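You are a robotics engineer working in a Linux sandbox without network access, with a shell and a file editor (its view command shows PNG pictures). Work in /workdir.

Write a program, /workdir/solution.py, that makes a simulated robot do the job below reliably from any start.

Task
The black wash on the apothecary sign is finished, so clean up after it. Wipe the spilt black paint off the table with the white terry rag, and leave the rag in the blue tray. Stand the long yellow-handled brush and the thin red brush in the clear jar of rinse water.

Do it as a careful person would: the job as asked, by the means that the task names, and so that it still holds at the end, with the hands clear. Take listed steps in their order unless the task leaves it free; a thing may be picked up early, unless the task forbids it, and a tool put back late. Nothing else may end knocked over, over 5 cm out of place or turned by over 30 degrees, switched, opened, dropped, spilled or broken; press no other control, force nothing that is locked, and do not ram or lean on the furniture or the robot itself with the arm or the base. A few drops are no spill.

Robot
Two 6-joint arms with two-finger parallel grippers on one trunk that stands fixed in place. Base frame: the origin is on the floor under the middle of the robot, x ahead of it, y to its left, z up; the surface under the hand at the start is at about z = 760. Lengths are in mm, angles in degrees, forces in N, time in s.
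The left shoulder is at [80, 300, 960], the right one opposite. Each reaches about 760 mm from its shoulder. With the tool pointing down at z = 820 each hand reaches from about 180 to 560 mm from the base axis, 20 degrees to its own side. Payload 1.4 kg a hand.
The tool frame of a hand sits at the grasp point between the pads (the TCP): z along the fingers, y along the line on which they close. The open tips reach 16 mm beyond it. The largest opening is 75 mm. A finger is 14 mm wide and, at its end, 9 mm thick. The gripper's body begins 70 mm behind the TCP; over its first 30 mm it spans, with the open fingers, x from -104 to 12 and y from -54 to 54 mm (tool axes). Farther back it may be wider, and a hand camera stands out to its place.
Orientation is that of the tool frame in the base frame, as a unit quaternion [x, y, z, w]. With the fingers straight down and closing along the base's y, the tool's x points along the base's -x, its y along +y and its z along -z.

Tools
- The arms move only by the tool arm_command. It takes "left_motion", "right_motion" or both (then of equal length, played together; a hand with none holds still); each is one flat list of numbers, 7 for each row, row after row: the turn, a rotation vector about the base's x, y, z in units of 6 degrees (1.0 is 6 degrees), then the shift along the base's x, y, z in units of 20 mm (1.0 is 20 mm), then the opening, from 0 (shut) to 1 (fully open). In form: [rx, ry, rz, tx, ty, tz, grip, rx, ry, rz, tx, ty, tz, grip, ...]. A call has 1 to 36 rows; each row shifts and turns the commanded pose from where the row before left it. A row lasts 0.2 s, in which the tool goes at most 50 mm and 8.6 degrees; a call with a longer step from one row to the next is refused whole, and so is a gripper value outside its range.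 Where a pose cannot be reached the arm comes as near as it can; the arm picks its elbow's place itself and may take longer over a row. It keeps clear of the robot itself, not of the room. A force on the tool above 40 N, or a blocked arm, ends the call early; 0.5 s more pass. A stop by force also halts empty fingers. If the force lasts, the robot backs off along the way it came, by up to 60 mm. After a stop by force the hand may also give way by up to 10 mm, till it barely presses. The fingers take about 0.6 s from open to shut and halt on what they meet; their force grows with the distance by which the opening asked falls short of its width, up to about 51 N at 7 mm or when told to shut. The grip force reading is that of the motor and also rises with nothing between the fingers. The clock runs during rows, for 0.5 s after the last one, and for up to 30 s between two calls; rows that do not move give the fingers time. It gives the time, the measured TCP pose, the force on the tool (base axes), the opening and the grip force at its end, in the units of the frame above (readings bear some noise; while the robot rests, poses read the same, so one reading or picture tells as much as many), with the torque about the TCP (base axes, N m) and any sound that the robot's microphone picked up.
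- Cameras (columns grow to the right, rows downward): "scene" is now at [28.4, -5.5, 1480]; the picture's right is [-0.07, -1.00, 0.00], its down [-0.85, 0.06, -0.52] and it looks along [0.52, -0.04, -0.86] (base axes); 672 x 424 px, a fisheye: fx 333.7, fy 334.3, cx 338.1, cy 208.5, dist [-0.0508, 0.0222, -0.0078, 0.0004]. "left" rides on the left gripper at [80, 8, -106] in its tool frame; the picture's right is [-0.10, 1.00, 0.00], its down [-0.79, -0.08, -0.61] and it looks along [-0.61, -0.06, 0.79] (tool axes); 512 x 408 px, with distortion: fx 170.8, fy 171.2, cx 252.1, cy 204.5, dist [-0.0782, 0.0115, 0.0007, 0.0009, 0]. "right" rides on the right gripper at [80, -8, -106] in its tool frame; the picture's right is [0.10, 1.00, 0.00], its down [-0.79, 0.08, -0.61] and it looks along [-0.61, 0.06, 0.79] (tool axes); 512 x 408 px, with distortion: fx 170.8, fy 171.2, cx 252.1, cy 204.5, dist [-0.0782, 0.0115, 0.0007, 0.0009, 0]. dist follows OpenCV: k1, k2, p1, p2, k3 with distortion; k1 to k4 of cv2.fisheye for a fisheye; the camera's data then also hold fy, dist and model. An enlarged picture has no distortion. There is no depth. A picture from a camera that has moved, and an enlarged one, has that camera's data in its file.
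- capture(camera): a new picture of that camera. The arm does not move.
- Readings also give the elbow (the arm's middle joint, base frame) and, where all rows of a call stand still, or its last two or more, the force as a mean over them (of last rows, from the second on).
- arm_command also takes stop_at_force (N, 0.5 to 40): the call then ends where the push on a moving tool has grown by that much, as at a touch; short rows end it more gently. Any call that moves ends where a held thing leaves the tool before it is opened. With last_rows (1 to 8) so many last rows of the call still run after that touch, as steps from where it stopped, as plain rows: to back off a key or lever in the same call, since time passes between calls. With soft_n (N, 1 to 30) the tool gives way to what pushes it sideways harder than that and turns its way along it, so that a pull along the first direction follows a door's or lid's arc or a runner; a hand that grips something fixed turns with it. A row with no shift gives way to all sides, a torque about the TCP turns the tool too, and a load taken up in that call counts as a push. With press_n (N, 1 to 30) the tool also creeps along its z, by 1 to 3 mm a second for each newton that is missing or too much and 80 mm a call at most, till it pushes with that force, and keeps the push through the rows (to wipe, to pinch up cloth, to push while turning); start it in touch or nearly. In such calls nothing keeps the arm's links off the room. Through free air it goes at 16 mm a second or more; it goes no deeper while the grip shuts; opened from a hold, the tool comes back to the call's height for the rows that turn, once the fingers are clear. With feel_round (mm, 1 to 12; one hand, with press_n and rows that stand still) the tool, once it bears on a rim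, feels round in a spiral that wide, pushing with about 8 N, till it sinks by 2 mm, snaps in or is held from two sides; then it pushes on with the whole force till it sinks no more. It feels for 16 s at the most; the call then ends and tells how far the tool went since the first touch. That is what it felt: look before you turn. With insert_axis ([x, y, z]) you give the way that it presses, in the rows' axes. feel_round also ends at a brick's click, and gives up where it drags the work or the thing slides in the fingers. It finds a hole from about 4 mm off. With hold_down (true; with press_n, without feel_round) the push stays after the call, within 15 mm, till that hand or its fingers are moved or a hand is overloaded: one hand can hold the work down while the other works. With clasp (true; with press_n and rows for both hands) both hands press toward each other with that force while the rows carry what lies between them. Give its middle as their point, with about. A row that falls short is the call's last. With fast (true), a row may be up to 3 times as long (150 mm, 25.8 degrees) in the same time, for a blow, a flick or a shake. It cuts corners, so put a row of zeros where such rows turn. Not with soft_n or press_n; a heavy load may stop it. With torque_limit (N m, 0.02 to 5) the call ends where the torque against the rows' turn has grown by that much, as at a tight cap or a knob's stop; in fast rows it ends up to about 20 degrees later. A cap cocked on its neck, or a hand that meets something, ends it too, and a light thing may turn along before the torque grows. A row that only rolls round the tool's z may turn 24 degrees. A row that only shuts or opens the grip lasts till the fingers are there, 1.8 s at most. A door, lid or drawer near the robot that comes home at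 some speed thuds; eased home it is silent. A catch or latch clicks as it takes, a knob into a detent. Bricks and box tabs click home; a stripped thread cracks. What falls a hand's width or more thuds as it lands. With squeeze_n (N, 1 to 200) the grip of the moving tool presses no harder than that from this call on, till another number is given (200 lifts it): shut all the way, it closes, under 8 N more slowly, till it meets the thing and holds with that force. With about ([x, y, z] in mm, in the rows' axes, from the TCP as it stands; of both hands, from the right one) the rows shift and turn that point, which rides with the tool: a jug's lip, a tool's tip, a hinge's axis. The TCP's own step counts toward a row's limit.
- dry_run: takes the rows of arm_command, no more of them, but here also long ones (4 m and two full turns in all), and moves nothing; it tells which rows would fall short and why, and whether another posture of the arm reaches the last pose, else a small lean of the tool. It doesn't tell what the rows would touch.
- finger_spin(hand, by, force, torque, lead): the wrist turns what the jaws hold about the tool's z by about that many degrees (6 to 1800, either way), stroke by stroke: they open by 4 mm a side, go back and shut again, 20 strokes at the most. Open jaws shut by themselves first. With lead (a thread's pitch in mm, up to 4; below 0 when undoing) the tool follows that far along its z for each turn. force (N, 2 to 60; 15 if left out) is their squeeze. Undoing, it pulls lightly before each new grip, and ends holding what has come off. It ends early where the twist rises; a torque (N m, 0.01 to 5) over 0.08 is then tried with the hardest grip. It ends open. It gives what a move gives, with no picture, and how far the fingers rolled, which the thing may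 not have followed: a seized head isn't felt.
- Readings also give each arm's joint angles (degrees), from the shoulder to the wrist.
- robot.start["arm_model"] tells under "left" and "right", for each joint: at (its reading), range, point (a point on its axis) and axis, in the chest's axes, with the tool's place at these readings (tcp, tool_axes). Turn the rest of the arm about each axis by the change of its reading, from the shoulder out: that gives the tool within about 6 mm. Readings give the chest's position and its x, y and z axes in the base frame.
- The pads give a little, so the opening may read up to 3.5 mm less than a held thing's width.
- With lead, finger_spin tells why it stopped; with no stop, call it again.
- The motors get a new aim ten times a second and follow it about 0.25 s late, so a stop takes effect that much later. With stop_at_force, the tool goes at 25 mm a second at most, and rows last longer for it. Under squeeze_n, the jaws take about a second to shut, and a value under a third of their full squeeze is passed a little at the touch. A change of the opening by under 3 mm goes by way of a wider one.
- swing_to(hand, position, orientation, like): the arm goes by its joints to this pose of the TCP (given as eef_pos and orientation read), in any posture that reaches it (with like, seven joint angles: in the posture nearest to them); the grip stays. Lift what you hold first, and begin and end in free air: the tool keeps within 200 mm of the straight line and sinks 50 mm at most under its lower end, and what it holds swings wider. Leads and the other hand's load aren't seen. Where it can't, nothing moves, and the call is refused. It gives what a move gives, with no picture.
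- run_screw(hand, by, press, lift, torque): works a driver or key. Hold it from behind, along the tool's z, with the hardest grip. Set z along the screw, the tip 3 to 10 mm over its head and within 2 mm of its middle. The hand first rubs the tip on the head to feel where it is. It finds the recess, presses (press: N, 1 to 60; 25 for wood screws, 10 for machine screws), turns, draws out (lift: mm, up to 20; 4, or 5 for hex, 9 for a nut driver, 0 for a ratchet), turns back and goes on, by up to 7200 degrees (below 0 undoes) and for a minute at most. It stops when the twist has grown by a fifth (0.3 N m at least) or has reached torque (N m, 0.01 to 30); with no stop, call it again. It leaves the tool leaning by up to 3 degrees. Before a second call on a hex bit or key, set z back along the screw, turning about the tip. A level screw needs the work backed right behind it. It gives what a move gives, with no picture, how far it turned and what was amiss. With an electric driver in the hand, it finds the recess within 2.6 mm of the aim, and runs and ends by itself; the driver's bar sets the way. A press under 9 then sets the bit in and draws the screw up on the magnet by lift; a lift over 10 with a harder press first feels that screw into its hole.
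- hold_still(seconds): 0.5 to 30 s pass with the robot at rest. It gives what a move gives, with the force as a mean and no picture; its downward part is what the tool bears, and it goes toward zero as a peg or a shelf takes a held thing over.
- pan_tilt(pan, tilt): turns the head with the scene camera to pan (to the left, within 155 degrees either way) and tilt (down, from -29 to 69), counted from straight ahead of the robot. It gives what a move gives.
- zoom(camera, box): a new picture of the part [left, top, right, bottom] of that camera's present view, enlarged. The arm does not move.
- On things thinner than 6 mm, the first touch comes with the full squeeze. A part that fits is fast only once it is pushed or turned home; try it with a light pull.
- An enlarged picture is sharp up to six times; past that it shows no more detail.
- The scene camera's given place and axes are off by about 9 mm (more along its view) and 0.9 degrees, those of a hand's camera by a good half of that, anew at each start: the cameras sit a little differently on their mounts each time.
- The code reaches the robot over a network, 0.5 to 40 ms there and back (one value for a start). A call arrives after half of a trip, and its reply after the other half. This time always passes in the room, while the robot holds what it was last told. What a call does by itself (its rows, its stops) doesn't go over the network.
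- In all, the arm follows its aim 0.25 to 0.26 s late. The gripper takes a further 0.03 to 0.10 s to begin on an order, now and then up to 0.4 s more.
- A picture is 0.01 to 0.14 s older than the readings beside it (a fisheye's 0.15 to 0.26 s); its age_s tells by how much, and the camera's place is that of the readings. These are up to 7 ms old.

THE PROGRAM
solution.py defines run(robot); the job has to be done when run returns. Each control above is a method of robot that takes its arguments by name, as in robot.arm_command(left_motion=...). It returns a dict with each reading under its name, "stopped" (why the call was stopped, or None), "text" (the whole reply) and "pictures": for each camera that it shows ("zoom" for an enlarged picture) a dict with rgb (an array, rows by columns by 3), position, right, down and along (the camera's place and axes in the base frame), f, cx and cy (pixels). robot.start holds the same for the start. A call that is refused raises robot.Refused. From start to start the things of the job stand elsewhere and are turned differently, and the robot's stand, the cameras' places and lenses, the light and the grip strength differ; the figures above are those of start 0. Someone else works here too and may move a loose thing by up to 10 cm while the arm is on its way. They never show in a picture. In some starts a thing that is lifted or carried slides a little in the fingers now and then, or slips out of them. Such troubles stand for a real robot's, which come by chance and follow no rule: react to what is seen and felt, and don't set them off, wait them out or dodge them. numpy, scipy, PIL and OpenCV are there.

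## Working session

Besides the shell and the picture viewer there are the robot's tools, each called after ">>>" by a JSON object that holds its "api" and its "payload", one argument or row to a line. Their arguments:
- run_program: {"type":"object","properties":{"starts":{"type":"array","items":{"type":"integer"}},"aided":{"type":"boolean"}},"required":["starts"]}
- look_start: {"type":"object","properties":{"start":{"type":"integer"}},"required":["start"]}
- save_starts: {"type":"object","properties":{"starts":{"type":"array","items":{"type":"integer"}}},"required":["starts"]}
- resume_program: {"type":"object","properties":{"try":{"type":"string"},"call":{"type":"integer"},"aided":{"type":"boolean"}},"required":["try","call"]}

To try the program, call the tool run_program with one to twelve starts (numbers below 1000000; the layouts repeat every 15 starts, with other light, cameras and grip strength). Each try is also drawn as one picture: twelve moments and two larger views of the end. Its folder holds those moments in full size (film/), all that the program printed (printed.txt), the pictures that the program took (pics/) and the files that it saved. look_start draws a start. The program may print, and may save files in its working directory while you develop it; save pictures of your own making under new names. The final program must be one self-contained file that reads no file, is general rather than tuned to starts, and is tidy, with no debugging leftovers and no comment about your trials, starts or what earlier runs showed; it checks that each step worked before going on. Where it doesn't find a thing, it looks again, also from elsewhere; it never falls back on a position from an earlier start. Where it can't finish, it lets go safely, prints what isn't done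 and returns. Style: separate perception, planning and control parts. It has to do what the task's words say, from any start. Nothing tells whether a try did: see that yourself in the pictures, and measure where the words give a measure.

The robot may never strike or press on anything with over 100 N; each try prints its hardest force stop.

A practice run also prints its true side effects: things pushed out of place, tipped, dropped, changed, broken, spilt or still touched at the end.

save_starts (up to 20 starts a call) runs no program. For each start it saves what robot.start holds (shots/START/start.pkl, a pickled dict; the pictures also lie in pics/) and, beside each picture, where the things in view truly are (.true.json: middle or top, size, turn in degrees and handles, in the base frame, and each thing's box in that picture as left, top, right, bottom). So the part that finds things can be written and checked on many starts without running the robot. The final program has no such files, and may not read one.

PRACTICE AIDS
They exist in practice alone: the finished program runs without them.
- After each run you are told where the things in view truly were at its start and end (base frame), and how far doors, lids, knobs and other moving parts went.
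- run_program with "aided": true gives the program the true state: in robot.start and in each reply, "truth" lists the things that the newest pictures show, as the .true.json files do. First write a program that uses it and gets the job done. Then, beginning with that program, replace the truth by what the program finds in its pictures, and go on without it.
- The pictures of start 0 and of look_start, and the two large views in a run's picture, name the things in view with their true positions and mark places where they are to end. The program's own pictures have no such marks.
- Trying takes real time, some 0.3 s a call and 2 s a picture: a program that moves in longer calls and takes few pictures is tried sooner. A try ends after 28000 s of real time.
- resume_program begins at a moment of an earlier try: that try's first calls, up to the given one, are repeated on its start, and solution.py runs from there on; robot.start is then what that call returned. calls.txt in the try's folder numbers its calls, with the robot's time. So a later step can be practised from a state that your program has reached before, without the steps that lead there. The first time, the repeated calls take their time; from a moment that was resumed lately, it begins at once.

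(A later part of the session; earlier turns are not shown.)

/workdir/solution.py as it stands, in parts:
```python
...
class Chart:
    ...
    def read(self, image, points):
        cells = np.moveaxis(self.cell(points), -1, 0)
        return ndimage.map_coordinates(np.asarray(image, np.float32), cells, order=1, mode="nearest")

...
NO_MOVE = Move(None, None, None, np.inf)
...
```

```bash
    places = tips - hold * pointing + 0 * R[..., 2]
    return fingertips_at(places + (places[:, 2:] - TABLE_Z) / -R[:, 2, 2:] * R[..., 2], R)


def plan_grasps(table, brush, stick):
    """The ways of taking the lying brush, the easiest first."""
    side, moves = np.linspace(-brush.side_tilt, brush.side_tilt, 9), []
    for hand, hold, flip, tilt in product(HANDS, brush.holds, (1, -1), brush.tilts):
        poses = grasp_poses(stick.tip, stick.pointing, hold, flip, tilt, side)
        hovers = backed_off(poses, 55)
        cost = 1.5 * (side / brush.side_tilt) ** 2 + (tilt / 35) ** 2 + ((hold - brush.holds[0]) / 60) ** 2
        cost += pose_cost(table, hand, poses, BRUSH_OPENING, touching=True)
        moves.append(cheapest(hand, hovers, poses, cost + pose_cost(table, hand, hovers, BRUSH_OPENING) / 2))
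    return sorted((move for move in moves if move.cost < HOPELESS), key=lambda move: move.cost)


''')
sub('p3_planning.py',("def plan_stand(table, hand, brush, held, lean_toward, now=None):","def plan_stand(table, hand, brush, held, now=None):"),
 ('''    # Seen from the side, the hand hides little and any pivoting of the brush shows.
    cost += 1.2 * (heading(spin) @ unit((table.jar - table.eye) * [1, 1, 0])) ** 2
    if lean_toward is not None:
        cost += 0.8 * (1 - way @ lean_toward)
''','''    # Seen from the side, the hand hides little and any pivoting of the brush shows.
    away = unit((table.jar - table.eye) * [1, 1, 0])
    cost += 1.2 * (heading(spin) @ away) ** 2
    if not table.standing:
        # The first brush is to lean away from the robot, out of the way of the hand that brings the second.
        cost += 0.8 * (1 - way @ away)
'''),
 ("poses, RELEASE_OPENING, load, at_jar=True)","poses, brush.release, load, at_jar=True)"),
 ("plan_withdrawal(poses), RELEASE_OPENING, at_jar=True)","plan_withdrawal(poses), brush.release, at_jar=True)"))
cut('p3_planning.py','def plan_brush',None,'''def resting_places(table, brush):
    """Where the brush could lie in plain view on the bare table."""
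    x, y, bearing = combinations(np.arange(260, 601, 30), np.arange(-480, 481, 30), np.arange(0, 360, 15))
    pointing = heading(bearing)
    tips = np.c_[x, y, np.full(len(x), TABLE_Z + brush.lying_height)] + 0.5 * brush.length * pointing
    points = tips[:, None] - np.linspace(0, brush.length, 12)[:, None] * pointing[:, None]
    rooms = [table.ground.chart.read(room, points) for room in (table.ground.room, table.ground.inland)]
    rooms += [table.jar_gap(points + share * (table.eye - points), 0) for share in (0, 0.08, 0.16)]
    rooms += [segment_distance(points, *brush_points(other, stick)[[0, -1]]) - 15
              for other, stick in table.lying.items() if other is not brush]
    if table.rag is not None:
        rooms.append(np.linalg.norm(points - table.rag.middle, axis=-1) - 90)
    cost = shortfall(np.min(rooms, axis=0).min(1), 18, 55)
    tips, pointing, cost = (values[np.isfinite(cost)] for values in (tips, pointing, cost))
    onward = np.full(len(tips), HOPELESS)
    for hand, flip, tilt in product(HANDS, (1, -1), (0, 12)) if table.jar is not None and len(tips) else ():
        poses = grasp_poses(tips, pointing, brush.holds[0], flip, tilt, np.zeros(len(tips)))
        held = in_tool_frame(Stick(tips[0], pointing[0], 1.0, 1.0), Pose(poses.p[0], poses.R[0]))
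        grasp = pose_cost(table, hand, poses, BRUSH_OPENING, touching=True)
        grasp += pose_cost(table, hand, backed_off(poses, 55), BRUSH_OPENING) / 2 + (tilt / 35) ** 2
        onward = np.minimum(onward, grasp + plan_stand(table, hand, brush, held).cost)
    return Places(tips, pointing, cost + onward + RELAY_COST)


def plan_lay(table, hand, brush, held, places):
    """How to lay a brush, given in the tool frame, on the best of the places."""
    if not len(places.tips):
        return NO_MOVE
    flip, tilt = -np.sign(held.pointing[0]), np.degrees(np.arcsin(held.pointing[2]))
    poses = grasp_poses(places.tips, places.pointing, dot(held.tip, held.pointing), flip, tilt, 0 * places.cost)
    hovers = shifted(poses, 70 * UP)
    cost = places.cost + pose_cost(table, hand, poses, BRUSH_OPENING, touching=True)
    return cheapest(hand, hovers, poses, cost + pose_cost(table, hand, hovers, 10.0, brush_load(brush, held)) / 2)


def plan_brush(table, brush, stick):
    """The grasp that gets a lying brush into the jar most easily, and where to lay it down first, if need be."""
    grasps = plan_grasps(table, brush, stick)
    best, relay, least = NO_MOVE, None, HOPELESS
    for grasp in grasps:
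        if grasp.cost < least:
            cost = grasp.cost + plan_stand(table, grasp.hand, brush, in_tool_frame(stick, grasp.pose)).cost
            if cost < least:
                best, least = grasp, cost
    if grasps and grasps[0].cost + RELAY_COST < least:
        places = resting_places(table, brush)
        for grasp in grasps[:12]:
            lay = plan_lay(table, grasp.hand, brush, in_tool_frame(stick, grasp.pose), places)
            if grasp.cost + lay.cost < least:
                best, relay, least = grasp, lay, grasp.cost + lay.cost
    return best, relay


''')

sub('p4_control.py',
 ('class Setback(Exception):','EMPTY_WIDTH = 1.5\n\n\nclass Setback(Exception):'),
 ('''    """One arm. aim is the pose it was last told; pose is where its soft joints have got to."""''',
  '''    """One arm.

    aim is the pose it was last told, and pose is where its soft joints have got to. held is what the hand
    holds, and in_hand where that is in the tool frame. way_out is the pose in free air to back out to.
    """'''),
 ("        self.held = self.in_hand = None\n","        self.held = self.in_hand = None\n        self.way_out = shifted(self.pose, 80 * UP)\n"),
 ('''            rows = []
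            for pose in poses[first:first + self.ROWS_PER_CALL]:
                rows += [*rotation_vector(pose.R @ self.aim.R.T) / 6, *(pose.p - self.aim.p) / 20,
                         self.opening / FULL_OPENING]
                self.aim = pose
''','''            rows, aim = [], self.aim
            for pose in poses[first:first + self.ROWS_PER_CALL]:
                rows += [*rotation_vector(pose.R @ aim.R.T) / 6, *(pose.p - aim.p) / 20, self.opening / FULL_OPENING]
                aim = pose
'''),
 ('''            if reply["stopped"]:
                self.aim = self.pose
''','''            self.aim = self.pose if reply["stopped"] else aim
'''),
 ("the {getattr(lost, 'name', lost)} slipped","the {lost} slipped"),
 ('''        mm, degrees = (40.0''','''        self.way_out = None
        mm, degrees = (40.0'''))
cut('p4_control.py','    def lower(',None,'''    def lower(self, target, beyond, patience=1):
        """Sink toward the target, and up to so far beyond it, till so many steps in a row find the hand held up."""
        step, stalls = 7.0, 0
        while self.pose.p[2] > target.p[2] - beyond + 2 and stalls < patience and self.pose.p[2] - self.aim.p[2] < 40:
            height = self.pose.p[2]
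            aim = self.corrected(Pose(np.r_[target.p[:2], height], target.R), 0.5)
            self.follow([shifted(aim, -step * UP)])
            stalls = stalls + 1 if height - self.pose.p[2] < 0.4 * step else 0

    def grip(self, thing, widest, sink=0.0):
        """Shut the fingers, sinking meanwhile; they open again unless they meet something as thin as the thing."""
        before, self.opening = self.opening, 0.0
        self.follow([shifted(self.aim, -share * sink * UP) for share in (0.5, 1, 1, 1, 1)])
        if not EMPTY_WIDTH < self.width < widest:
            self.let_go(before)
            raise Setback(f"the fingers missed the {thing}")
        self.held = thing

    def let_go(self, opening):
        self.held, self.opening = None, opening
        self.follow([self.aim] * 4)

    def back_out(self):
        """Rise off whatever the hand touches, and go straight to the way out."""
        if self.way_out is not None:
            goal, self.way_out = self.way_out, None
            rise = np.clip(goal.p[2] - self.aim.p[2], 0, max(self.pose.p[2] - self.aim.p[2], 0) + 20)
            self.glide(*([shifted(self.aim, rise * UP)] if self.pose.p[2] < TABLE_Z + 80 else []), goal, mm=10.0)


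class Eyes:
    """Pictures in which the parts that the robot hides are marked."""

    def __init__(self, robot, arms):
        self.robot, self.arms, self.view = robot, arms, None

    def hide_arms(self, picture, loads=True, but=None):
        for arm in self.arms:
            if arm is not but:
                centres, radii = arm_balls(arm.hand, arm.joints, arm.width, arm.load if loads else None)
                picture.hide_balls(centres, radii + 10)
            if arm.held == "rag":
                picture.hide_balls([arm.pose.p - 40 * UP], [85.0])
        return picture

    def turn_head(self, pan, tilt):
        self.robot.pan_tilt(pan=pan, tilt=tilt)
        self.robot.hold_still(seconds=0.5)

    def overview(self):
        self.view = self.hide_arms(Picture(self.robot.capture(camera="scene")["pictures"]["scene"]))
        return self.view

    def close_up(self, points, border, loads=True):
        """An enlarged picture of the points and of so many pixels round them."""
        uv = self.view.project(np.asarray(points))
        side = min(np.ptp(uv, axis=0).max() + 2 * border, self.view.size.min())
        corner = np.clip((uv.min(0) + uv.max(0) - side) / 2, 0, self.view.size - side)
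        box = [int(value) for value in (*corner, *(corner + side))]
        return self.hide_arms(Picture(self.robot.zoom(camera="scene", box=box)["pictures"]["zoom"]), loads)

    def table_views(self):
        """Enlarged pictures of the table's left and right half."""
        self.overview()
        corners = np.array([on_table((x, y)) for x in (200, 760) for y in (-40, 600)])
        return [self.close_up(corners * [1, side, 1], 10) for side in (1, -1)]

    def hand_view(self, arm):
        picture = Picture(self.robot.capture(camera=arm.hand)["pictures"][arm.hand])
        for side in (1, -1):
            tip = [(x, side * (arm.width / 2 + y), FINGER_TIP + 3) for x in (-12, 11) for y in (-4, 13)]
            root = [(x, side * (arm.width / 2 + y), -75) for x in (-80, 14) for y in (-4, 26)]
            picture.hide(arm.pose.p + np.array(tip + root) @ arm.pose.R.T, 2)
        body = np.array(list(product((-104, 16), (-58, 58), (-66, -100))))
        picture.hide(arm.pose.p + body @ arm.pose.R.T, 2)
        return self.hide_arms(picture, but=arm)


''')
open('parts/p5_job.py','w').write('''# ======================================================================================
# The job: keeping track of the table
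# ======================================================================================

BRUSHES = (YELLOW_BRUSH, RED_BRUSH)
WORK_MIDDLE, WORK_HALF = np.array([470.0, 20.0]), np.array([350.0, 680.0])
HEAD_TURNS = [(0.0, 58.0), (16.0, 48.0), (-16.0, 52.0)]


class Lookout:
    """Keeps what is known of the table up to date."""

    def __init__(self, robot, arms, table):
        self.arms, self.table, self.eyes = arms, table, Eyes(robot, arms)
        self.reference = self.jar_view = self.first_ground = self.rag_left_at = None
        self.lifted = set()
        self.eyes.turn_head(*HEAD_TURNS[0])

    def step_aside(self, arm, places, radius):
        """Move an arm that holds something out of the view of these places."""
        sight = np.concatenate([place + radius * heading(np.arange(0, 360, 60.0)) for place in places])
        arm.travel(self.table, plan_wait(self.table, arm.hand, arm.joints, arm.width, arm.load, sight))

    def clear_view(self):
        table = self.table
        for arm in self.arms:
            if arm.held is not None:
                places = [table.jar, table.tray.middle if table.tray and arm.held == "rag" else None]
                self.step_aside(arm, [on_table(WORK_MIDDLE) if p is None else p for p in places], 80)
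            elif np.abs(arm.joints - parked(arm.hand)).max() > 8:
                arm.travel(table, parked(arm.hand))

    def locate_jar(self, pictures):
        """Find the jar and the brushes that stand in it; nothing changes where it isn't seen."""
        table = self.table
        for guess in jar_guesses(pictures, WORK_MIDDLE, WORK_HALF):
            view = self.eyes.close_up([guess, guess + JAR_HEIGHT * UP], 40)
            jar = fit_jar(view, guess)
            if jar is not None:
                table.standing = {b: s._replace(tip=s.tip + jar - table.jar) for b, s in table.standing.items()}
                table.jar, self.jar_view = jar, view
                for brush in self.lifted - {arm.held for arm in self.arms}:
                    if stick := find_standing_brush(view, brush, jar):
                        table.standing[brush] = stick
                return

    def take_stock(self, pictures):
        """Find in the pictures whatever isn't known yet."""
        table, area, held = self.table, (pictures, WORK_MIDDLE, WORK_HALF), [arm.held for arm in self.arms]
        unknown = [brush for brush in BRUSHES if not table.knows(brush) and brush not in held]
        if table.jar is None:
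            self.locate_jar(pictures)
        table.tray = table.tray or find_tray(*area)
        table.spill = table.spill or find_spill(*area, table.jar)
        if table.rag is None and "rag" not in held:
            table.rag = table.tray and find_rag_at_tray(pictures, table.tray, table.jar)
            table.rag = table.rag or find_rag(*area, table.jar, self.rag_left_at, self.first_ground)
        for brush in unknown:
            lying, standing = find_lying_brush(*area, brush), table.standing.get(brush)
            if lying and (standing is None or lying.match > standing.match + 0.03):
                table.lying[brush] = lying
                table.standing.pop(brush, None)

    def survey(self):
        """Look over the whole table afresh."""
        table = self.table
        self.clear_view()
        table.forget()
        pictures = self.eyes.table_views()
        self.reference, table.eye = self.eyes.view, self.eyes.view.eye
        self.take_stock(pictures)
        flat = [brush_points(*item) for item in table.lying.items()] + [p.points for p in (table.spill, table.rag) if p]
        table.ground = map_ground(pictures, WORK_MIDDLE, WORK_HALF, table.jar, np.concatenate(flat + [np.zeros((0, 3))]))
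        self.first_ground = self.first_ground or table.ground

    def other_views(self):
        """Pictures of the table with the head turned, and then from the free hands."""
        for head_turn in HEAD_TURNS[1:]:
            self.eyes.turn_head(*head_turn)
            yield self.eyes.table_views()
        for arm in self.arms:
            for q in plan_lookouts(self.table, arm.hand) if all(a.held is None for a in self.arms) else ():
                arm.opening = FULL_OPENING
                arm.travel(self.table, q)
                pictures = [self.eyes.hand_view(arm)]
                arm.travel(self.table, parked(arm.hand))
                yield pictures

    def require(self, *things):
        """Make sure that the things are known, looking from elsewhere for those that aren't."""
        if all(map(self.table.knows, things)):
            return
        try:
            for pictures in self.other_views():
                self.take_stock(pictures)
                if all(map(self.table.knows, things)):
                    return
        finally:
            self.eyes.turn_head(*HEAD_TURNS[0])
            self.reference = self.eyes.overview()
        raise NotFound(f"the {next(thing for thing in things if not self.table.knows(thing))} isn't to be seen")

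    def expect_unmoved(self, *things):
        view = self.eyes.overview()
        for thing in filter(self.table.knows, things):
            if has_moved(self.reference, view, outline(self.table, thing)):
                raise Setback(f"the {thing} has moved")

    def look_at_hold(self, arm):
        points = np.r_[brush_points(arm.held, in_base_frame(arm.in_hand, arm.pose)), [self.table.jar]]
        return find_carried_brush(self.eyes.close_up(points, 30, loads=False), arm.held, arm.in_hand, arm.pose)

    def look_at_spill(self, arm):
        spill = self.table.spill
        self.step_aside(arm, [spill.middle], 55)
        return find_residue(self.eyes.close_up(spill.points, 35), spill)


# ======================================================================================
# The job: its steps
# ======================================================================================

TRIES_PER_STEP, MOST_ROUNDS, CLOSING_ROUNDS = 7, 36, 4

Step = namedtuple("Step", "words thing is_done do")


class Job:
    def __init__(self, robot):
        self.robot, self.table = robot, Table()
        self.arms = {hand: Arm(robot, hand) for hand in HANDS}
        self.lookout = Lookout(robot, list(self.arms.values()), self.table)
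        self.wiped, self.residue, self.last_stroke, self.missed_pinches = False, None, None, 0
        self.steps = [Step("wipe the spilt paint off the table", "rag", lambda: self.wiped, self.wipe),
                      Step("leave the rag in the tray", "rag", self.is_stowed, self.stow_rag)]
        self.steps += [Step(f"stand the {brush} in the jar", brush, partial(self.is_standing, brush),
                            partial(self.put_in_jar, brush)) for brush in BRUSHES]

    def is_stowed(self):
        return self.busy_arm("rag") is None and is_in_tray(self.table.rag, self.table.tray)

    def is_standing(self, brush):
        return brush in self.table.standing

    def busy_arm(self, thing=None):
        return next((arm for arm in self.arms.values() if arm.held is not None and thing in (None, arm.held)), None)

    def work(self):
        """Take the first unfinished step, over and over, till each is done or has had its tries."""
        tries, in_doubt, put_down = Counter(), True, False
        for rounds_left in range(MOST_ROUNDS, 0, -1):
            try:
                if in_doubt:
                    self.recover()
                if in_doubt or self.busy_arm() is None:
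                    self.lookout.survey()
                in_doubt, arm = False, self.busy_arm()
                steps = [step for step in self.steps if not step.is_done() and tries[step.words] < TRIES_PER_STEP]
                step = steps[0] if steps and rounds_left > CLOSING_ROUNDS else None
                if arm is not None and (put_down or step is None or step.thing != arm.held):
                    self.lay_down(arm)
                elif step is None:
                    return
                else:
                    tries[step.words] += 1
                    step.do()
                put_down = False
            except (Setback, self.robot.Refused) as trouble:
                print(f"Looking again: {trouble}")
                in_doubt, put_down = True, isinstance(trouble, NotFound)

    def recover(self):
        """Back out into free air, and see where the jar is before going any farther."""
        for arm in self.arms.values():
            if arm.last_held == "rag":
                self.lookout.rag_left_at, arm.last_held = arm.pose.p, arm.held
            arm.back_out()
        self.lookout.locate_jar(self.lookout.eyes.table_views())

    def approach(self, move, opening=None):
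        if move.cost == np.inf:
            raise NotFound("no hand can get there")
        arm = self.arms[move.hand]
        if opening is not None:
            arm.opening = opening
        arm.travel(self.table, inverse(move.hand, move.hover))
        arm.way_out = move.hover
        return arm

    def lay_down(self, arm, move=None):
        """Lay what the hand holds on the bare table."""
        if arm.held == "rag":
            move = plan_wipe(self.table, arm.hand, self.table.spill, None)[0]
            self.lookout.rag_left_at = self.table.spill.middle
        elif move is None:
            move = plan_lay(self.table, arm.hand, arm.held, arm.in_hand, resting_places(self.table, arm.held))
        self.approach(move)
        self.lookout.expect_unmoved("jar", "tray")
        arm.glide(shifted(move.pose, 25 * UP), mm=10.0)
        arm.lower(move.pose, 14)
        arm.let_go(BRUSH_OPENING)
        arm.back_out()

    # ---------------------------------------------------------------- the rag

    def take_rag(self):
        self.lookout.require("rag")
        move = min((plan_pinch(self.table, hand) for hand in HANDS), key=lambda option: option.cost)
        arm = self.approach(move, RAG_OPENING)
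        self.lookout.expect_unmoved("rag", "jar")
        arm.glide(shifted(move.pose, 30 * UP))
        self.missed_pinches += 1
        arm.lower(move.pose, 16, patience=1 + self.missed_pinches)
        arm.in_hand = (self.table.rag.middle - move.pose.p) @ move.pose.R
        arm.grip("rag", 45.0)
        self.missed_pinches, self.table.rag = 0, None
        arm.back_out()
        return arm

    def wipe(self):
        """One round of strokes over what is left of the paint, and a look at the result."""
        self.lookout.require("jar", "spill")
        arm = self.busy_arm("rag") or self.take_rag()
        move, strokes = plan_wipe(self.table, arm.hand, self.residue or self.table.spill, self.last_stroke)
        self.approach(move)
        self.lookout.expect_unmoved("jar", "tray")
        arm.glide(shifted(move.pose, 30 * UP))
        arm.lower(move.pose, 18, patience=2)
        pressed, self.last_stroke = arm.aim, unit(strokes[1] - strokes[0])
        arm.glide(*[shifted(pressed, stroke) for stroke in strokes], pressed, mm=12.0)
        arm.back_out()
        self.residue = self.lookout.look_at_spill(arm)
        self.wiped = self.residue is None

    def stow_rag(self):
        self.lookout.require("jar", "tray")
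        if self.is_stowed():
            return
        arm = self.busy_arm("rag") or self.take_rag()
        move = plan_stow(self.table, arm.hand, arm.in_hand)
        self.approach(move)
        self.lookout.expect_unmoved("jar", "tray")
        arm.reach(shifted(move.pose, 45 * UP), mm=10.0)
        arm.lower(move.pose, 0)
        self.lookout.expect_unmoved("tray")
        arm.let_go(RAG_RELEASE)
        self.lookout.rag_left_at = arm.pose.p
        arm.back_out()

    # ---------------------------------------------------------------- the brushes

    def put_in_jar(self, brush):
        arm, relay = self.busy_arm(brush), None
        self.lookout.require("jar", *([brush] if arm is None else []))
        if self.is_standing(brush):
            return
        if arm is None:
            move, relay = plan_brush(self.table, brush, self.table.lying[brush])
            arm = self.take_brush(brush, move)
        if relay is None:
            self.stand_brush(arm)
        else:
            self.lay_down(arm, relay)

    def take_brush(self, brush, move):
        stick = self.table.lying[brush]
        arm = self.approach(move, BRUSH_OPENING)
        self.lookout.expect_unmoved(brush, "jar")
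        place = stick.tip + dot(move.pose.p - stick.tip, stick.pointing) * stick.pointing
        handle = find_handle(self.lookout.eyes.hand_view(arm), brush, stick, place)
        if handle is None:
            raise Setback(f"the {brush} isn't under the hand")
        swivel = turn(UP, azimuth(handle[1]) - azimuth(stick.pointing))
        grasp = Pose(handle[0] + swivel @ (move.pose.p - place), swivel @ move.pose.R)
        arm.way_out = shifted(backed_off(grasp, 55), 20 * UP)
        arm.glide(shifted(grasp, 35 * UP), shifted(grasp, 20 * UP))
        arm.lower(grasp, 16)
        arm.in_hand = in_tool_frame(stick, move.pose)
        arm.grip(brush, 16.0, sink=BRUSH_OPENING / 2 * abs(grasp.R[2, 1]))
        del self.table.lying[brush]
        self.lookout.lifted.add(brush)
        arm.back_out()
        return arm

    def hold_over_jar(self, arm):
        """Bring the brush upright over the jar, see how it is held, and return the Move that stands it inside."""
        brush = arm.held
        move = plan_stand(self.table, arm.hand, brush, arm.in_hand)
        for _ in range(3):
            self.approach(move)
            held = self.lookout.look_at_hold(arm)
            if held is None:
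                raise NotFound(f"the {brush} isn't seen in the hand")
            arm.in_hand = held
            move = plan_stand(self.table, arm.hand, brush, held, arm.pose)
            if move.cost < np.inf and apart(arm.pose, move.hover, 60.0, 20.0) < 1:
                return move
        raise NotFound(f"the {brush} doesn't keep still in the hand")

    def stand_brush(self, arm):
        brush, jar = arm.held, self.table.jar
        move = self.hold_over_jar(arm)
        self.lookout.expect_unmoved("jar")
        arm.way_out = move.hover
        arm.reach(move.hover)
        arm.glide(between(move.hover, move.pose, 0.4), mm=10.0)
        self.lookout.expect_unmoved("jar")
        held = self.lookout.look_at_hold(arm) or arm.in_hand
        if np.linalg.norm((in_base_frame(held, arm.pose).tip - jar)[:2]) > JAR_RIM_RADIUS - 4:
            arm.in_hand = held
            raise Setback(f"the {brush} has missed the jar's mouth")
        arm.reach(between(move.hover, move.pose, 0.8), mm=10.0)
        arm.lower(move.pose, 0)
        arm.let_go(brush.release)
        self.table.standing[brush] = in_base_frame(arm.in_hand, move.pose)
        arm.way_out = plan_withdrawal(arm.aim)
        arm.back_out()


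def run(robot):
    job = Job(robot)
    job.work()
    undone = [step.words for step in job.steps if not step.is_done()]
    print("Not done: " + "; ".join(undone) + "." if undone else "All done.")
''')
sub('p4_control.py',('''def between(a''','''class NotFound(Setback):
    """A thing or a way wasn't found; that goes better with the hands empty."""


def between(a'''),
("        self.held = self.in_hand = None\n","        self.held = self.in_hand = self.last_held = None\n"),
("        self.held = thing\n","        self.held = self.last_held = thing\n"),
("        self.held, self.opening = None, opening\n","        self.held = self.last_held = None\n        self.opening = opening\n"))
sub('/workdir/dbg/log.py',
 ("('glide', 'travel', 'lower', 'set_opening')","('glide', 'travel', 'lower', 'grip', 'let_go')"),
 ("def _wrap_job(name):\n    f = getattr(Job, name)","def _wrap_job(name, Job):\n    f = getattr(Job, name)"),
 ("for _n in [n for n in vars(Job) if not n.startswith('_') and callable(getattr(Job, n)) and n not in ('lean_toward', 'unfinished', 'busy_arm')]: _wrap_job(_n)",
  """for _c in (Job, Lookout):
    for _n in [n for n in vars(_c) if not n.startswith('_') and callable(getattr(_c, n)) and n not in ('is_stowed', 'is_standing', 'busy_arm', 'approach', 'clear_view', 'take_stock', 'require', 'expect_unmoved', 'other_views')]: _wrap_job(_n, _c)
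_run = run
def run(robot):
    spy = _Spy(robot)
    try: _run(spy)
    except Exception: _log(_tb.format_exc()); raise
    print('clock', spy.clock, 'calls', spy.n)"""),
 ("('has_moved', 'jar_guesses', 'rag_overhang')","('has_moved', 'jar_guesses', 'resting_places')"),
 ("    if isinstance(v, (Picture,","    if isinstance(v, Places): return f'Places({len(v.tips)})'\n    if isinstance(v, (Picture,"),
 ("if isinstance(v, Patch): return f'Patch({v.middle} az {azimuth(v.axis):.0f} n {len(v.points)})'","if isinstance(v, Patch): return f'Patch({v.middle} az {azimuth(v.axis):.0f} n {len(v.points)})'"))
E
cat > t12.py <<'E'
__name__='x'
exec(open('t11.py').read())
def show(n,m,t0):
    if not np.isfinite(m.cost): print('  ',n,'NONE'); return
    z=m.pose.R[:,2]
    print('  ',n,m.hand,'cost %.2f'%m.cost,'p',np.round(m.pose.p[:2]),'q',np.round(inverse(m.hand,m.pose)).astype(int),'down %.0f az %.0f'%(np.degrees(np.arccos(-z[2])),azimuth(z)),'%.1fs'%(time.time()-t0),end=' ')
for i in map(int,sys.argv[1:]):
    t=table_of(i); print(i,'jar',t.jar)
    if 'R' in os.environ:
        fs=sorted(glob.glob(f'runs/009_start{i}/pics/*_zoom.png')); print('   at tray',find_rag_at_tray([pic(f) for f in fs[:2]],t.tray,t.jar), t.rag.middle)
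        t0=time.time(); m=min((plan_pinch(t,h) for h in HANDS),key=lambda m:m.cost); show('pinch',m,t0); print()
        h=m.hand; mid=(t.rag.middle-m.pose.p)@m.pose.R
        t0=time.time(); m,s=plan_wipe(t,h,t.spill,None); show('wipe',m,t0); print(len(s),azimuth(s[1]-s[0]))
        t0=time.time(); m=plan_stow(t,h,mid); show('stow',m,t0); print()
        continue
    t.rag=None
    for b in (YELLOW_BRUSH,RED_BRUSH):
      for k in range(3):
        t0=time.time(); m,lay=plan_brush(t,b,t.lying[b]); show(b.name,m,t0)
        if not np.isfinite(m.cost): break
        held=in_tool_frame(t.lying[b],m.pose); print('held',held.tip)
        if lay is not None:
            show('  LAY',lay,t0); t.lying[b]=in_base_frame(held,lay.pose); print(t.lying[b].tip,azimuth(t.lying[b].pointing).round(), plan_route(t,m.hand,inverse(m.hand,m.hover),inverse(m.hand,lay.hover),10,brush_load(b,held)) is not None); continue
        t0=time.time(); s=plan_stand(t,m.hand,b,held); show('  stand',s,t0); st=in_base_frame(held,s.pose); print('lean az %.0f'%azimuth(-st.pointing),'z %.0f'%st.tip[2],end=' ')
        t0=time.time(); r=plan_route(t,m.hand,inverse(m.hand,m.hover),inverse(m.hand,s.hover),10,brush_load(b,held)); print('route',None if r is None else len(r),'%.1f'%(time.time()-t0))
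        way=heading(0.); tip=t.jar+5*UP-45*way; t.standing[b]=st._replace(tip=tip,pointing=unit(tip-(t.jar+130*UP+42*way))); del t.lying[b]
        break
E
nproc; (python t12.py 1 2 3 > /tmp/a1 2>&1 & python t12.py 4 5 7 > /tmp/a2 2>&1 & python t12.py 8 12 13 > /tmp/a3 2>&1 & R=1 python t12.py 1 3 6 9 13 > /tmp/a4 2>&1; wait); cat /tmp/a[1-4] | cut -c1-180
```

```text
2
1 jar [ 430. -311.  760.]
   yellow brush right cost 3.30 p [ 546. -339.] q [-14  66  54  69  15 104] down 17 az 106 1.8s held [210.3   0.   53.4]
     stand right cost 0.32 p [ 445. -320.] q [-22  -3 133  -8  56 -22] down 72 az 38 0.0s lean az -9 z 765 route 3 0.6
   red brush left cost 0.00 p [396. 133.] q [-27  44  91  44   0   6] down 0 az 0 4.8s held [145.   0.  13.]
     stand left cost 2.21 p [ 441. -297.] q [-49  66  61 -36 -35  -8] down 90 az -84 0.0s lean az 6 z 785 route 3 1.4
2 jar [ 432. -202.  760.]
   yellow brush right cost 0.68 p [ 523. -315.] q [-11  48  88  40  11 108] down 12 az 61 0.6s held [190.7   0.   49.4]
     stand right cost 0.32 p [ 446. -207.] q [ -4   0 137 -18  50 -17] down 72 az 50 0.1s lean az 3 z 765 route 3 1.0
   red brush left cost 0.00 p [298. 205.] q [-25  24 127  29   0  20] down 0 az 0 4.8s held [-145.   -0.   13.]
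     LAY left cost 2.88 p [362.  88.] q [-35  43  93  44   0  -5] down 0 az 0 4.8s [487.9  15.  763. ] -30.0 True
   red brush right cost 0.08 p [360.  89.] q [ 61  60  63  57 -10 -89] down 10 az -30 1.6s held [142.8  -0.   38.1]
     stand right cost 1.32 p [ 432. -202.] q [ -5   7 138 -17  60 -34] down 72 az 60 0.1s lean az 60 z 770 route 3 0.8
3 jar [550.  33. 760.]
   yellow brush left cost 2.90 p [645. 172.] q [ -8  73  39  44 -29  62] down 37 az -62 1.2s held [129.4  -0.  -86.8]
     LAY left cost 1.82 p [403. 282.] q [  7  25 129  10 -33  62] down 36 az -60 1.2s [325.3 416.6 767.1] 120.0 True
   yellow brush left cost 0.00 p [413. 265.] q [-11  38 103  39   0  49] down 0 az 0 0.4s held [175.    0.    8.9]
     stand left cost 0.32 p [562.  34.] q [-14  41  98 -38 -58   4] down 84 az -73 0.0s lean az -27 z 765 route 3 0.8
   red brush left cost 0.01 p [255. 471.] q [ 43  24 126  29   0 -12] down 0 az 0 0.4s held [145.  -0.  13.]
     stand left cost 1.42 p [550.  33.] q [-15  40 103 -39 -56  12] down 82 az -72 0.0s lean az -72 z 770 route 3 0.6
4 jar [ 376. -239.  760.]
   yellow brush right cost 1.99 p [ 524. -233.] q [  5  50  79  40  22 -55] down 24 az 71 1.1s held [-178.1    0.    87.6]
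     stand right cost 0.75 p [ 389. -256.] q [-23   9 133  29  66 108] down 66 az 64 0.0s lean az -30 z 765 route 3 0.5
   red brush left cost 0.00 p [302. 140.] q [-40  27 122  31   0  51] down 0 az 0 5.5s held [145.  -0.  13.]
     stand left cost 1.82 p [ 386. -238.] q [-45  56  71 -25 -63   5] down 84 az -109 0.1s lean az -63 z 785 route 3 0.7
5 jar [ 395. -246.  760.]
   yellow brush right cost 0.46 p [ 581. -374.] q [-16  65  55  58  12 102] down 12 az 62 0.6s held [190.7  -0.   49.4]
     stand right cost 0.34 p [ 408. -254.] q [-11 -13 149 -20  46 -13] down 72 az 38 0.1s lean az -9 z 765 route 2 0.0
   red brush left cost 0.26 p [534. 311.] q [  2  56  68  47   4 -24] down 10 az 26 4.7s held [142.8  -0.  -12.2]
     stand left cost 2.09 p [ 405. -245.] q [-44  66  67 -52 -63 -14] down 94 az -108 0.0s lean az -63 z 785 route 3 0.6
7 jar [ 374. -266.  760.]
   yellow brush right cost 0.35 p [ 571. -371.] q [-16  62  61  55  12 102] down 12 az 62 0.7s held [190.7  -0.   49.4]
     stand right cost 0.32 p [ 387. -274.] q [-17 -18 151 -14  51 -17] down 72 az 38 0.0s lean az -9 z 765 route 2 0.0
   red brush left cost 0.00 p [502. 147.] q [-24  60  61  59   0  58] down 0 az 0 4.7s held [145.  -0.  13.]
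     stand left cost 1.90 p [ 383. -263.] q [-49  54  77 -33 -47   0] down 84 az -97 0.1s lean az -51 z 785 route 3 1.5
8 jar [ 502. -265.  760.]
   yellow brush right cost 0.36 p [ 597. -374.] q [-16  70  45  63  12 103] down 12 az 61 0.6s held [190.7  -0.   49.4]
     stand right cost 0.31 p [ 516. -270.] q [-13  16 116  -7  58 -24] down 72 az 50 0.1s lean az 3 z 765 route 3 0.8
   red brush left cost 0.08 p [531. 190.] q [-14  59  63  50  -5  28] down 10 az -42 4.8s held [142.8   0.  -12.2]
     stand left cost 2.09 p [ 513. -251.] q [-41  76  52 -50 -41 -17] down 100 az -83 0.1s lean az 6 z 785 route 3 0.9
12 jar [ 492. -259.  760.]
   yellow brush right cost 0.31 p [ 585. -371.] q [-16  66  53  59  12 103] down 12 az 62 0.5s held [190.7   0.   49.4]
     stand right cost 0.31 p [ 506. -264.] q [-12  14 119  -9  58 -24] down 72 az 50 0.1s lean az 3 z 765 route 3 0.6
   red brush left cost 0.00 p [425. 265.] q [ -3  42  95  43   0 -20] down 0 az 0 3.1s held [-145.    0.   13.]
     LAY left cost 2.78 p [401.  39.] q [-38  56  69  55   0   7] down 0 az 0 3.2s [503.6 -63.6 763. ] -45.0 True
   red brush right cost 0.08 p [400.  40.] q [ 54  61  62  58 -10 -81] down 10 az -45 1.8s held [142.8   0.   38.1]
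     stand right cost 1.19 p [ 492. -259.] q [-11  15 130 -22  55 -27] down 72 az 48 0.1s lean az 48 z 770 route 3 0.8
13 jar [ 477. -300.  760.]
   yellow brush right cost 0.23 p [ 567. -412.] q [-21  65  55  59  12  98] down 12 az 62 0.8s held [190.7   0.   49.4]
     stand right cost 0.34 p [ 490. -308.] q [-18   7 128 -16  52 -18] down 72 az 38 0.1s lean az -9 z 765 route 3 0.8
   red brush left cost 0.08 p [468.  44.] q [-31  58  65  52   8 -54] down 10 az 24 3.1s held [142.8   0.  -12.2]
     stand left cost 2.53 p [ 488. -286.] q [-45  78  48 -48 -37 -16] down 100 az -83 0.0s lean az 6 z 785 route 3 0.3
1 jar [ 430. -311.  760.]
   at tray None [643.  130.4 760. ]
   pinch left cost 1.77 p [635. 131.] q [-17  69  45  36   7 -11] down 31 az -5 0.1s 
   wipe left cost 0.19 p [483.   4.] q [-34  56  67  38  -5  15] down 20 az -50 0.6s 9 90.0
   stow left cost 1.29 p [335. -37.] q [-48  45  80  51   6 -61] down 7 az 13 0.1s 
3 jar [550.  33. 760.]
   at tray None [394.7 519.8 760. ]
   pinch left cost 1.50 p [395. 520.] q [34 48 83 48  0 -8] down 1 az 42 0.4s 
   wipe left cost 0.00 p [377. 313.] q [ -6  26 121  33   0  84] down 0 az 0 0.6s 9 135.0
   stow left cost 1.25 p [320. 117.] q [-28  25 116  39   1 -64] down 1 az 36 0.1s 
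6 jar [ 426. -218.  760.]
   at tray None [615.3 132.9 760. ]
   pinch left cost 1.67 p [609. 133.] q [-18  68  45  42   6 -13] down 25 az -3 0.1s 
   wipe left cost 0.06 p [449.  -2.] q [-38  58  62  49   4 -17] down 12 az -20 0.4s 12 45.0
   stow left cost 2.70 p [ 247. -196.] q [-70  59  56  46   3  -8] down 19 az -61 0.0s 
9 jar [ 437. -214.  760.]
   at tray None [616.9 138.1 760. ]
   pinch left cost 1.67 p [610. 139.] q [-17  68  46  42   6 -12] down 25 az -3 0.3s 
   wipe left cost 0.06 p [453.   3.] q [-37  58  62  49   3 -16] down 12 az -20 0.6s 12 44.99999999999999
   stow left cost 2.99 p [ 266. -240.] q [-70  60  56  33   8 -14] down 31 az -55 0.0s 
13 jar [ 477. -300.  760.]
   at tray None [649.7  41.  760. ]
   pinch left cost 1.47 p [639.  40.] q [-28  77  32  36  20 -26] down 40 az 4 0.2s 
   wipe left cost 0.42 p [491. -83.] q [-40  61  60  28 -10  17] down 32 az -60 0.3s 12 45.0
   stow left cost 1.88 p [ 315. -178.] q [-65  59  57  45  21 -47] down 28 az -15 0.0s 
```

```bash
cd /workdir && cat > build.sh <<'E'
#!/bin/bash
cd /workdir
if [ "$1" = final ]; then cat parts/p*.py > solution.py; else cat parts/p*.py dbg/log.py > solution.py; fi
python -c "import ast;ast.parse(open('solution.py').read())" && wc -l solution.py
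E
chmod +x build.sh; ./build.sh; cat > brief.sh <<'E'
#!/bin/bash
# brief log: steps, plans, contacts, setbacks
for d in "$@"; do echo "### $d"; grep -E '^==|^!!|STOPPED|lower|grip|let_go|has_moved -> True|find_(resid|carried|standing|rag_at)|plan_(pinch|brush|stow|lay)|Error|Traceback' $d/log.txt | grep -vE '^== (locate_jar|step_aside|look_at|hold_over|put_in)|NO_MOVE|rag_at_tray -> None' | sed -E 's/ F \[.*//; s/Stick\(tip [^>]*->/->/; s/ +/ /g' | cut -c1-170; done
E
chmod +x brief.sh
```

```text
1673 solution.py
```

>>> {"api": "run_program", "payload": {
  "starts": [3,12,7],
  "aided": true
}}

```text
start 3: the program ran to its end; ended at 206 s after 146 calls; force stops 0; side effects: none; picture: runs/012_start3/film.png
truly, at the start (base frame, mm): terry rag middle [408.0, 521.0, 769.0]; sorting tray top [330.0, 125.0, 762.0], turned 122.0 degrees; flat paint brush middle [661.0, 171.0, 767.0], turned 108.0 degrees; water jar middle [559.0, 41.0, 825.0], turned -38.0 degrees; detail brush middle [238.0, 433.0, 763.0], turned -126.0 degrees; sorting tray middle [330.0, 125.0, 772.0], turned 125.0 degrees; apothecary sign middle [634.0, 407.0, 766.0], turned -45.0 degrees; felt sheet middle [656.0, 420.0, 761.0]; tube cap middle [708.0, 178.0, 784.0], turned 137.0 degrees; paint palette middle [481.0, 640.0, 766.0], turned -45.0 degrees; pearl grey paint tube middle [766.0, 238.0, 773.0], turned 137.0 degrees; lattice medallion middle [654.0, 649.0, 762.0], turned -45.0 degrees
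truly, at the end (base frame, mm): terry rag middle [324.0, 126.0, 786.0]; flat paint brush middle [582.0, 0.0, 906.0], turned 128.0 degrees; water jar middle [559.0, 40.0, 825.0], turned -38.0 degrees; detail brush middle [545.0, 40.0, 841.0], turned 55.0 degrees; tube cap middle [111.0, 665.0, 784.0], turned 138.0 degrees; tube cap middle [41.0, 741.0, 784.0], turned 132.0 degrees; lamp black paint tube middle [166.0, 726.0, 773.0], turned 138.0 degrees; antique gold paint tube middle [103.0, 796.0, 773.0], turned 132.0 degrees; tube cap middle [-14.0, 782.0, 784.0], turned 137.0 degrees; copper paint tube middle [42.0, 843.0, 773.0], turned 137.0 degrees; tube cap middle [-72.0, 847.0, 784.0], turned 135.0 degrees; olive green paint tube middle [-14.0, 906.0, 773.0], turned 135.0 degrees; felt scrap middle [427.0, 761.0, 772.0]; paint palette middle [481.0, 640.0, 766.0], turned -45.0 degrees
All done.
clock 206.0 calls 146

start 12: the program ran to its end; ended at 259 s after 197 calls; force stops 0; side effects: none; picture: runs/012_start12/film.png
truly, at the start (base frame, mm): terry rag middle [657.0, 80.0, 769.0]; sorting tray top [340.0, -160.0, 762.0], turned -93.0 degrees; flat paint brush middle [588.0, -346.0, 767.0], turned 63.0 degrees; water jar middle [480.0, -260.0, 825.0], turned -90.0 degrees; detail brush middle [470.0, 277.0, 763.0], turned 17.0 degrees; sorting tray middle [340.0, -160.0, 772.0], turned -90.0 degrees; tube cap middle [627.0, -375.0, 784.0], turned 92.0 degrees; lamp black paint tube middle [631.0, 396.0, 773.0], turned 93.0 degrees; tube cap middle [553.0, 495.0, 784.0], turned 87.0 degrees; tube cap middle [543.0, 563.0, 784.0], turned 92.0 degrees; antique gold paint tube middle [636.0, 490.0, 773.0], turned 87.0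 degrees; pearl grey paint tube middle [710.0, -373.0, 773.0], turned 92.0 degrees; copper paint tube middle [626.0, 567.0, 773.0], turned 92.0 degrees; apothecary sign middle [736.0, -161.0, 766.0], turned -90.0 degrees; tube cap middle [548.0, 650.0, 784.0], turned 90.0 degrees; felt sheet middle [761.0, -167.0, 761.0]
truly, at the end (base frame, mm): terry rag middle [349.0, -164.0, 781.0]; sorting tray top [340.0, -160.0, 762.0], turned -93.0 degrees; flat paint brush middle [526.0, -247.0, 908.0], turned -168.0 degrees; water jar middle [480.0, -260.0, 825.0], turned -90.0 degrees; detail brush middle [507.0, -259.0, 850.0], turned -175.0 degrees
Looking again: the fingers missed the red brush
Looking again: no hand can get there
Looking again: no hand can get there
Looking again: no hand can get there
Looking again: no hand can get there
Not done: stand the red brush in the jar.
clock 239.0 calls 197

start 7: the program ran to its end; ended at 172 s after 115 calls; force stops 0; side effects: none; picture: runs/012_start7/film.png
truly, at the start (base frame, mm): terry rag middle [657.0, 80.0, 769.0]; sorting tray top [326.0, -97.0, 762.0], turned 176.0 degrees; flat paint brush middle [588.0, -346.0, 767.0], turned 63.0 degrees; water jar middle [371.0, -266.0, 825.0], turned 7.0 degrees; detail brush middle [495.0, 200.0, 763.0], turned 98.0 degrees; tube cap middle [627.0, -375.0, 784.0], turned 92.0 degrees; pearl grey paint tube middle [710.0, -373.0, 773.0], turned 92.0 degrees; lamp black paint tube middle [631.0, 396.0, 773.0], turned 93.0 degrees; tube cap middle [553.0, 495.0, 784.0], turned 87.0 degrees; sorting tray middle [326.0, -97.0, 772.0], turned 179.0 degrees; apothecary sign middle [736.0, -161.0, 766.0], turned -90.0 degrees; felt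 sheet middle [761.0, -167.0, 761.0]; antique gold paint tube middle [636.0, 490.0, 773.0], turned 87.0 degrees; tube cap middle [543.0, 563.0, 784.0], turned 92.0 degrees; copper paint tube middle [626.0, 567.0, 773.0], turned 92.0 degrees; dragonfly middle [850.0, -351.0, 762.0], turned -89.0 degrees
truly, at the end (base frame, mm): terry rag middle [323.0, -89.0, 779.0]; sorting tray top [326.0, -97.0, 762.0], turned 176.0 degrees; flat paint brush middle [416.0, -258.0, 906.0], turned -177.0 degrees; water jar middle [371.0, -266.0, 825.0], turned 7.0 degrees; detail brush middle [385.0, -288.0, 850.0], turned 119.0 degrees
All done.
clock 172.1 calls 115
```

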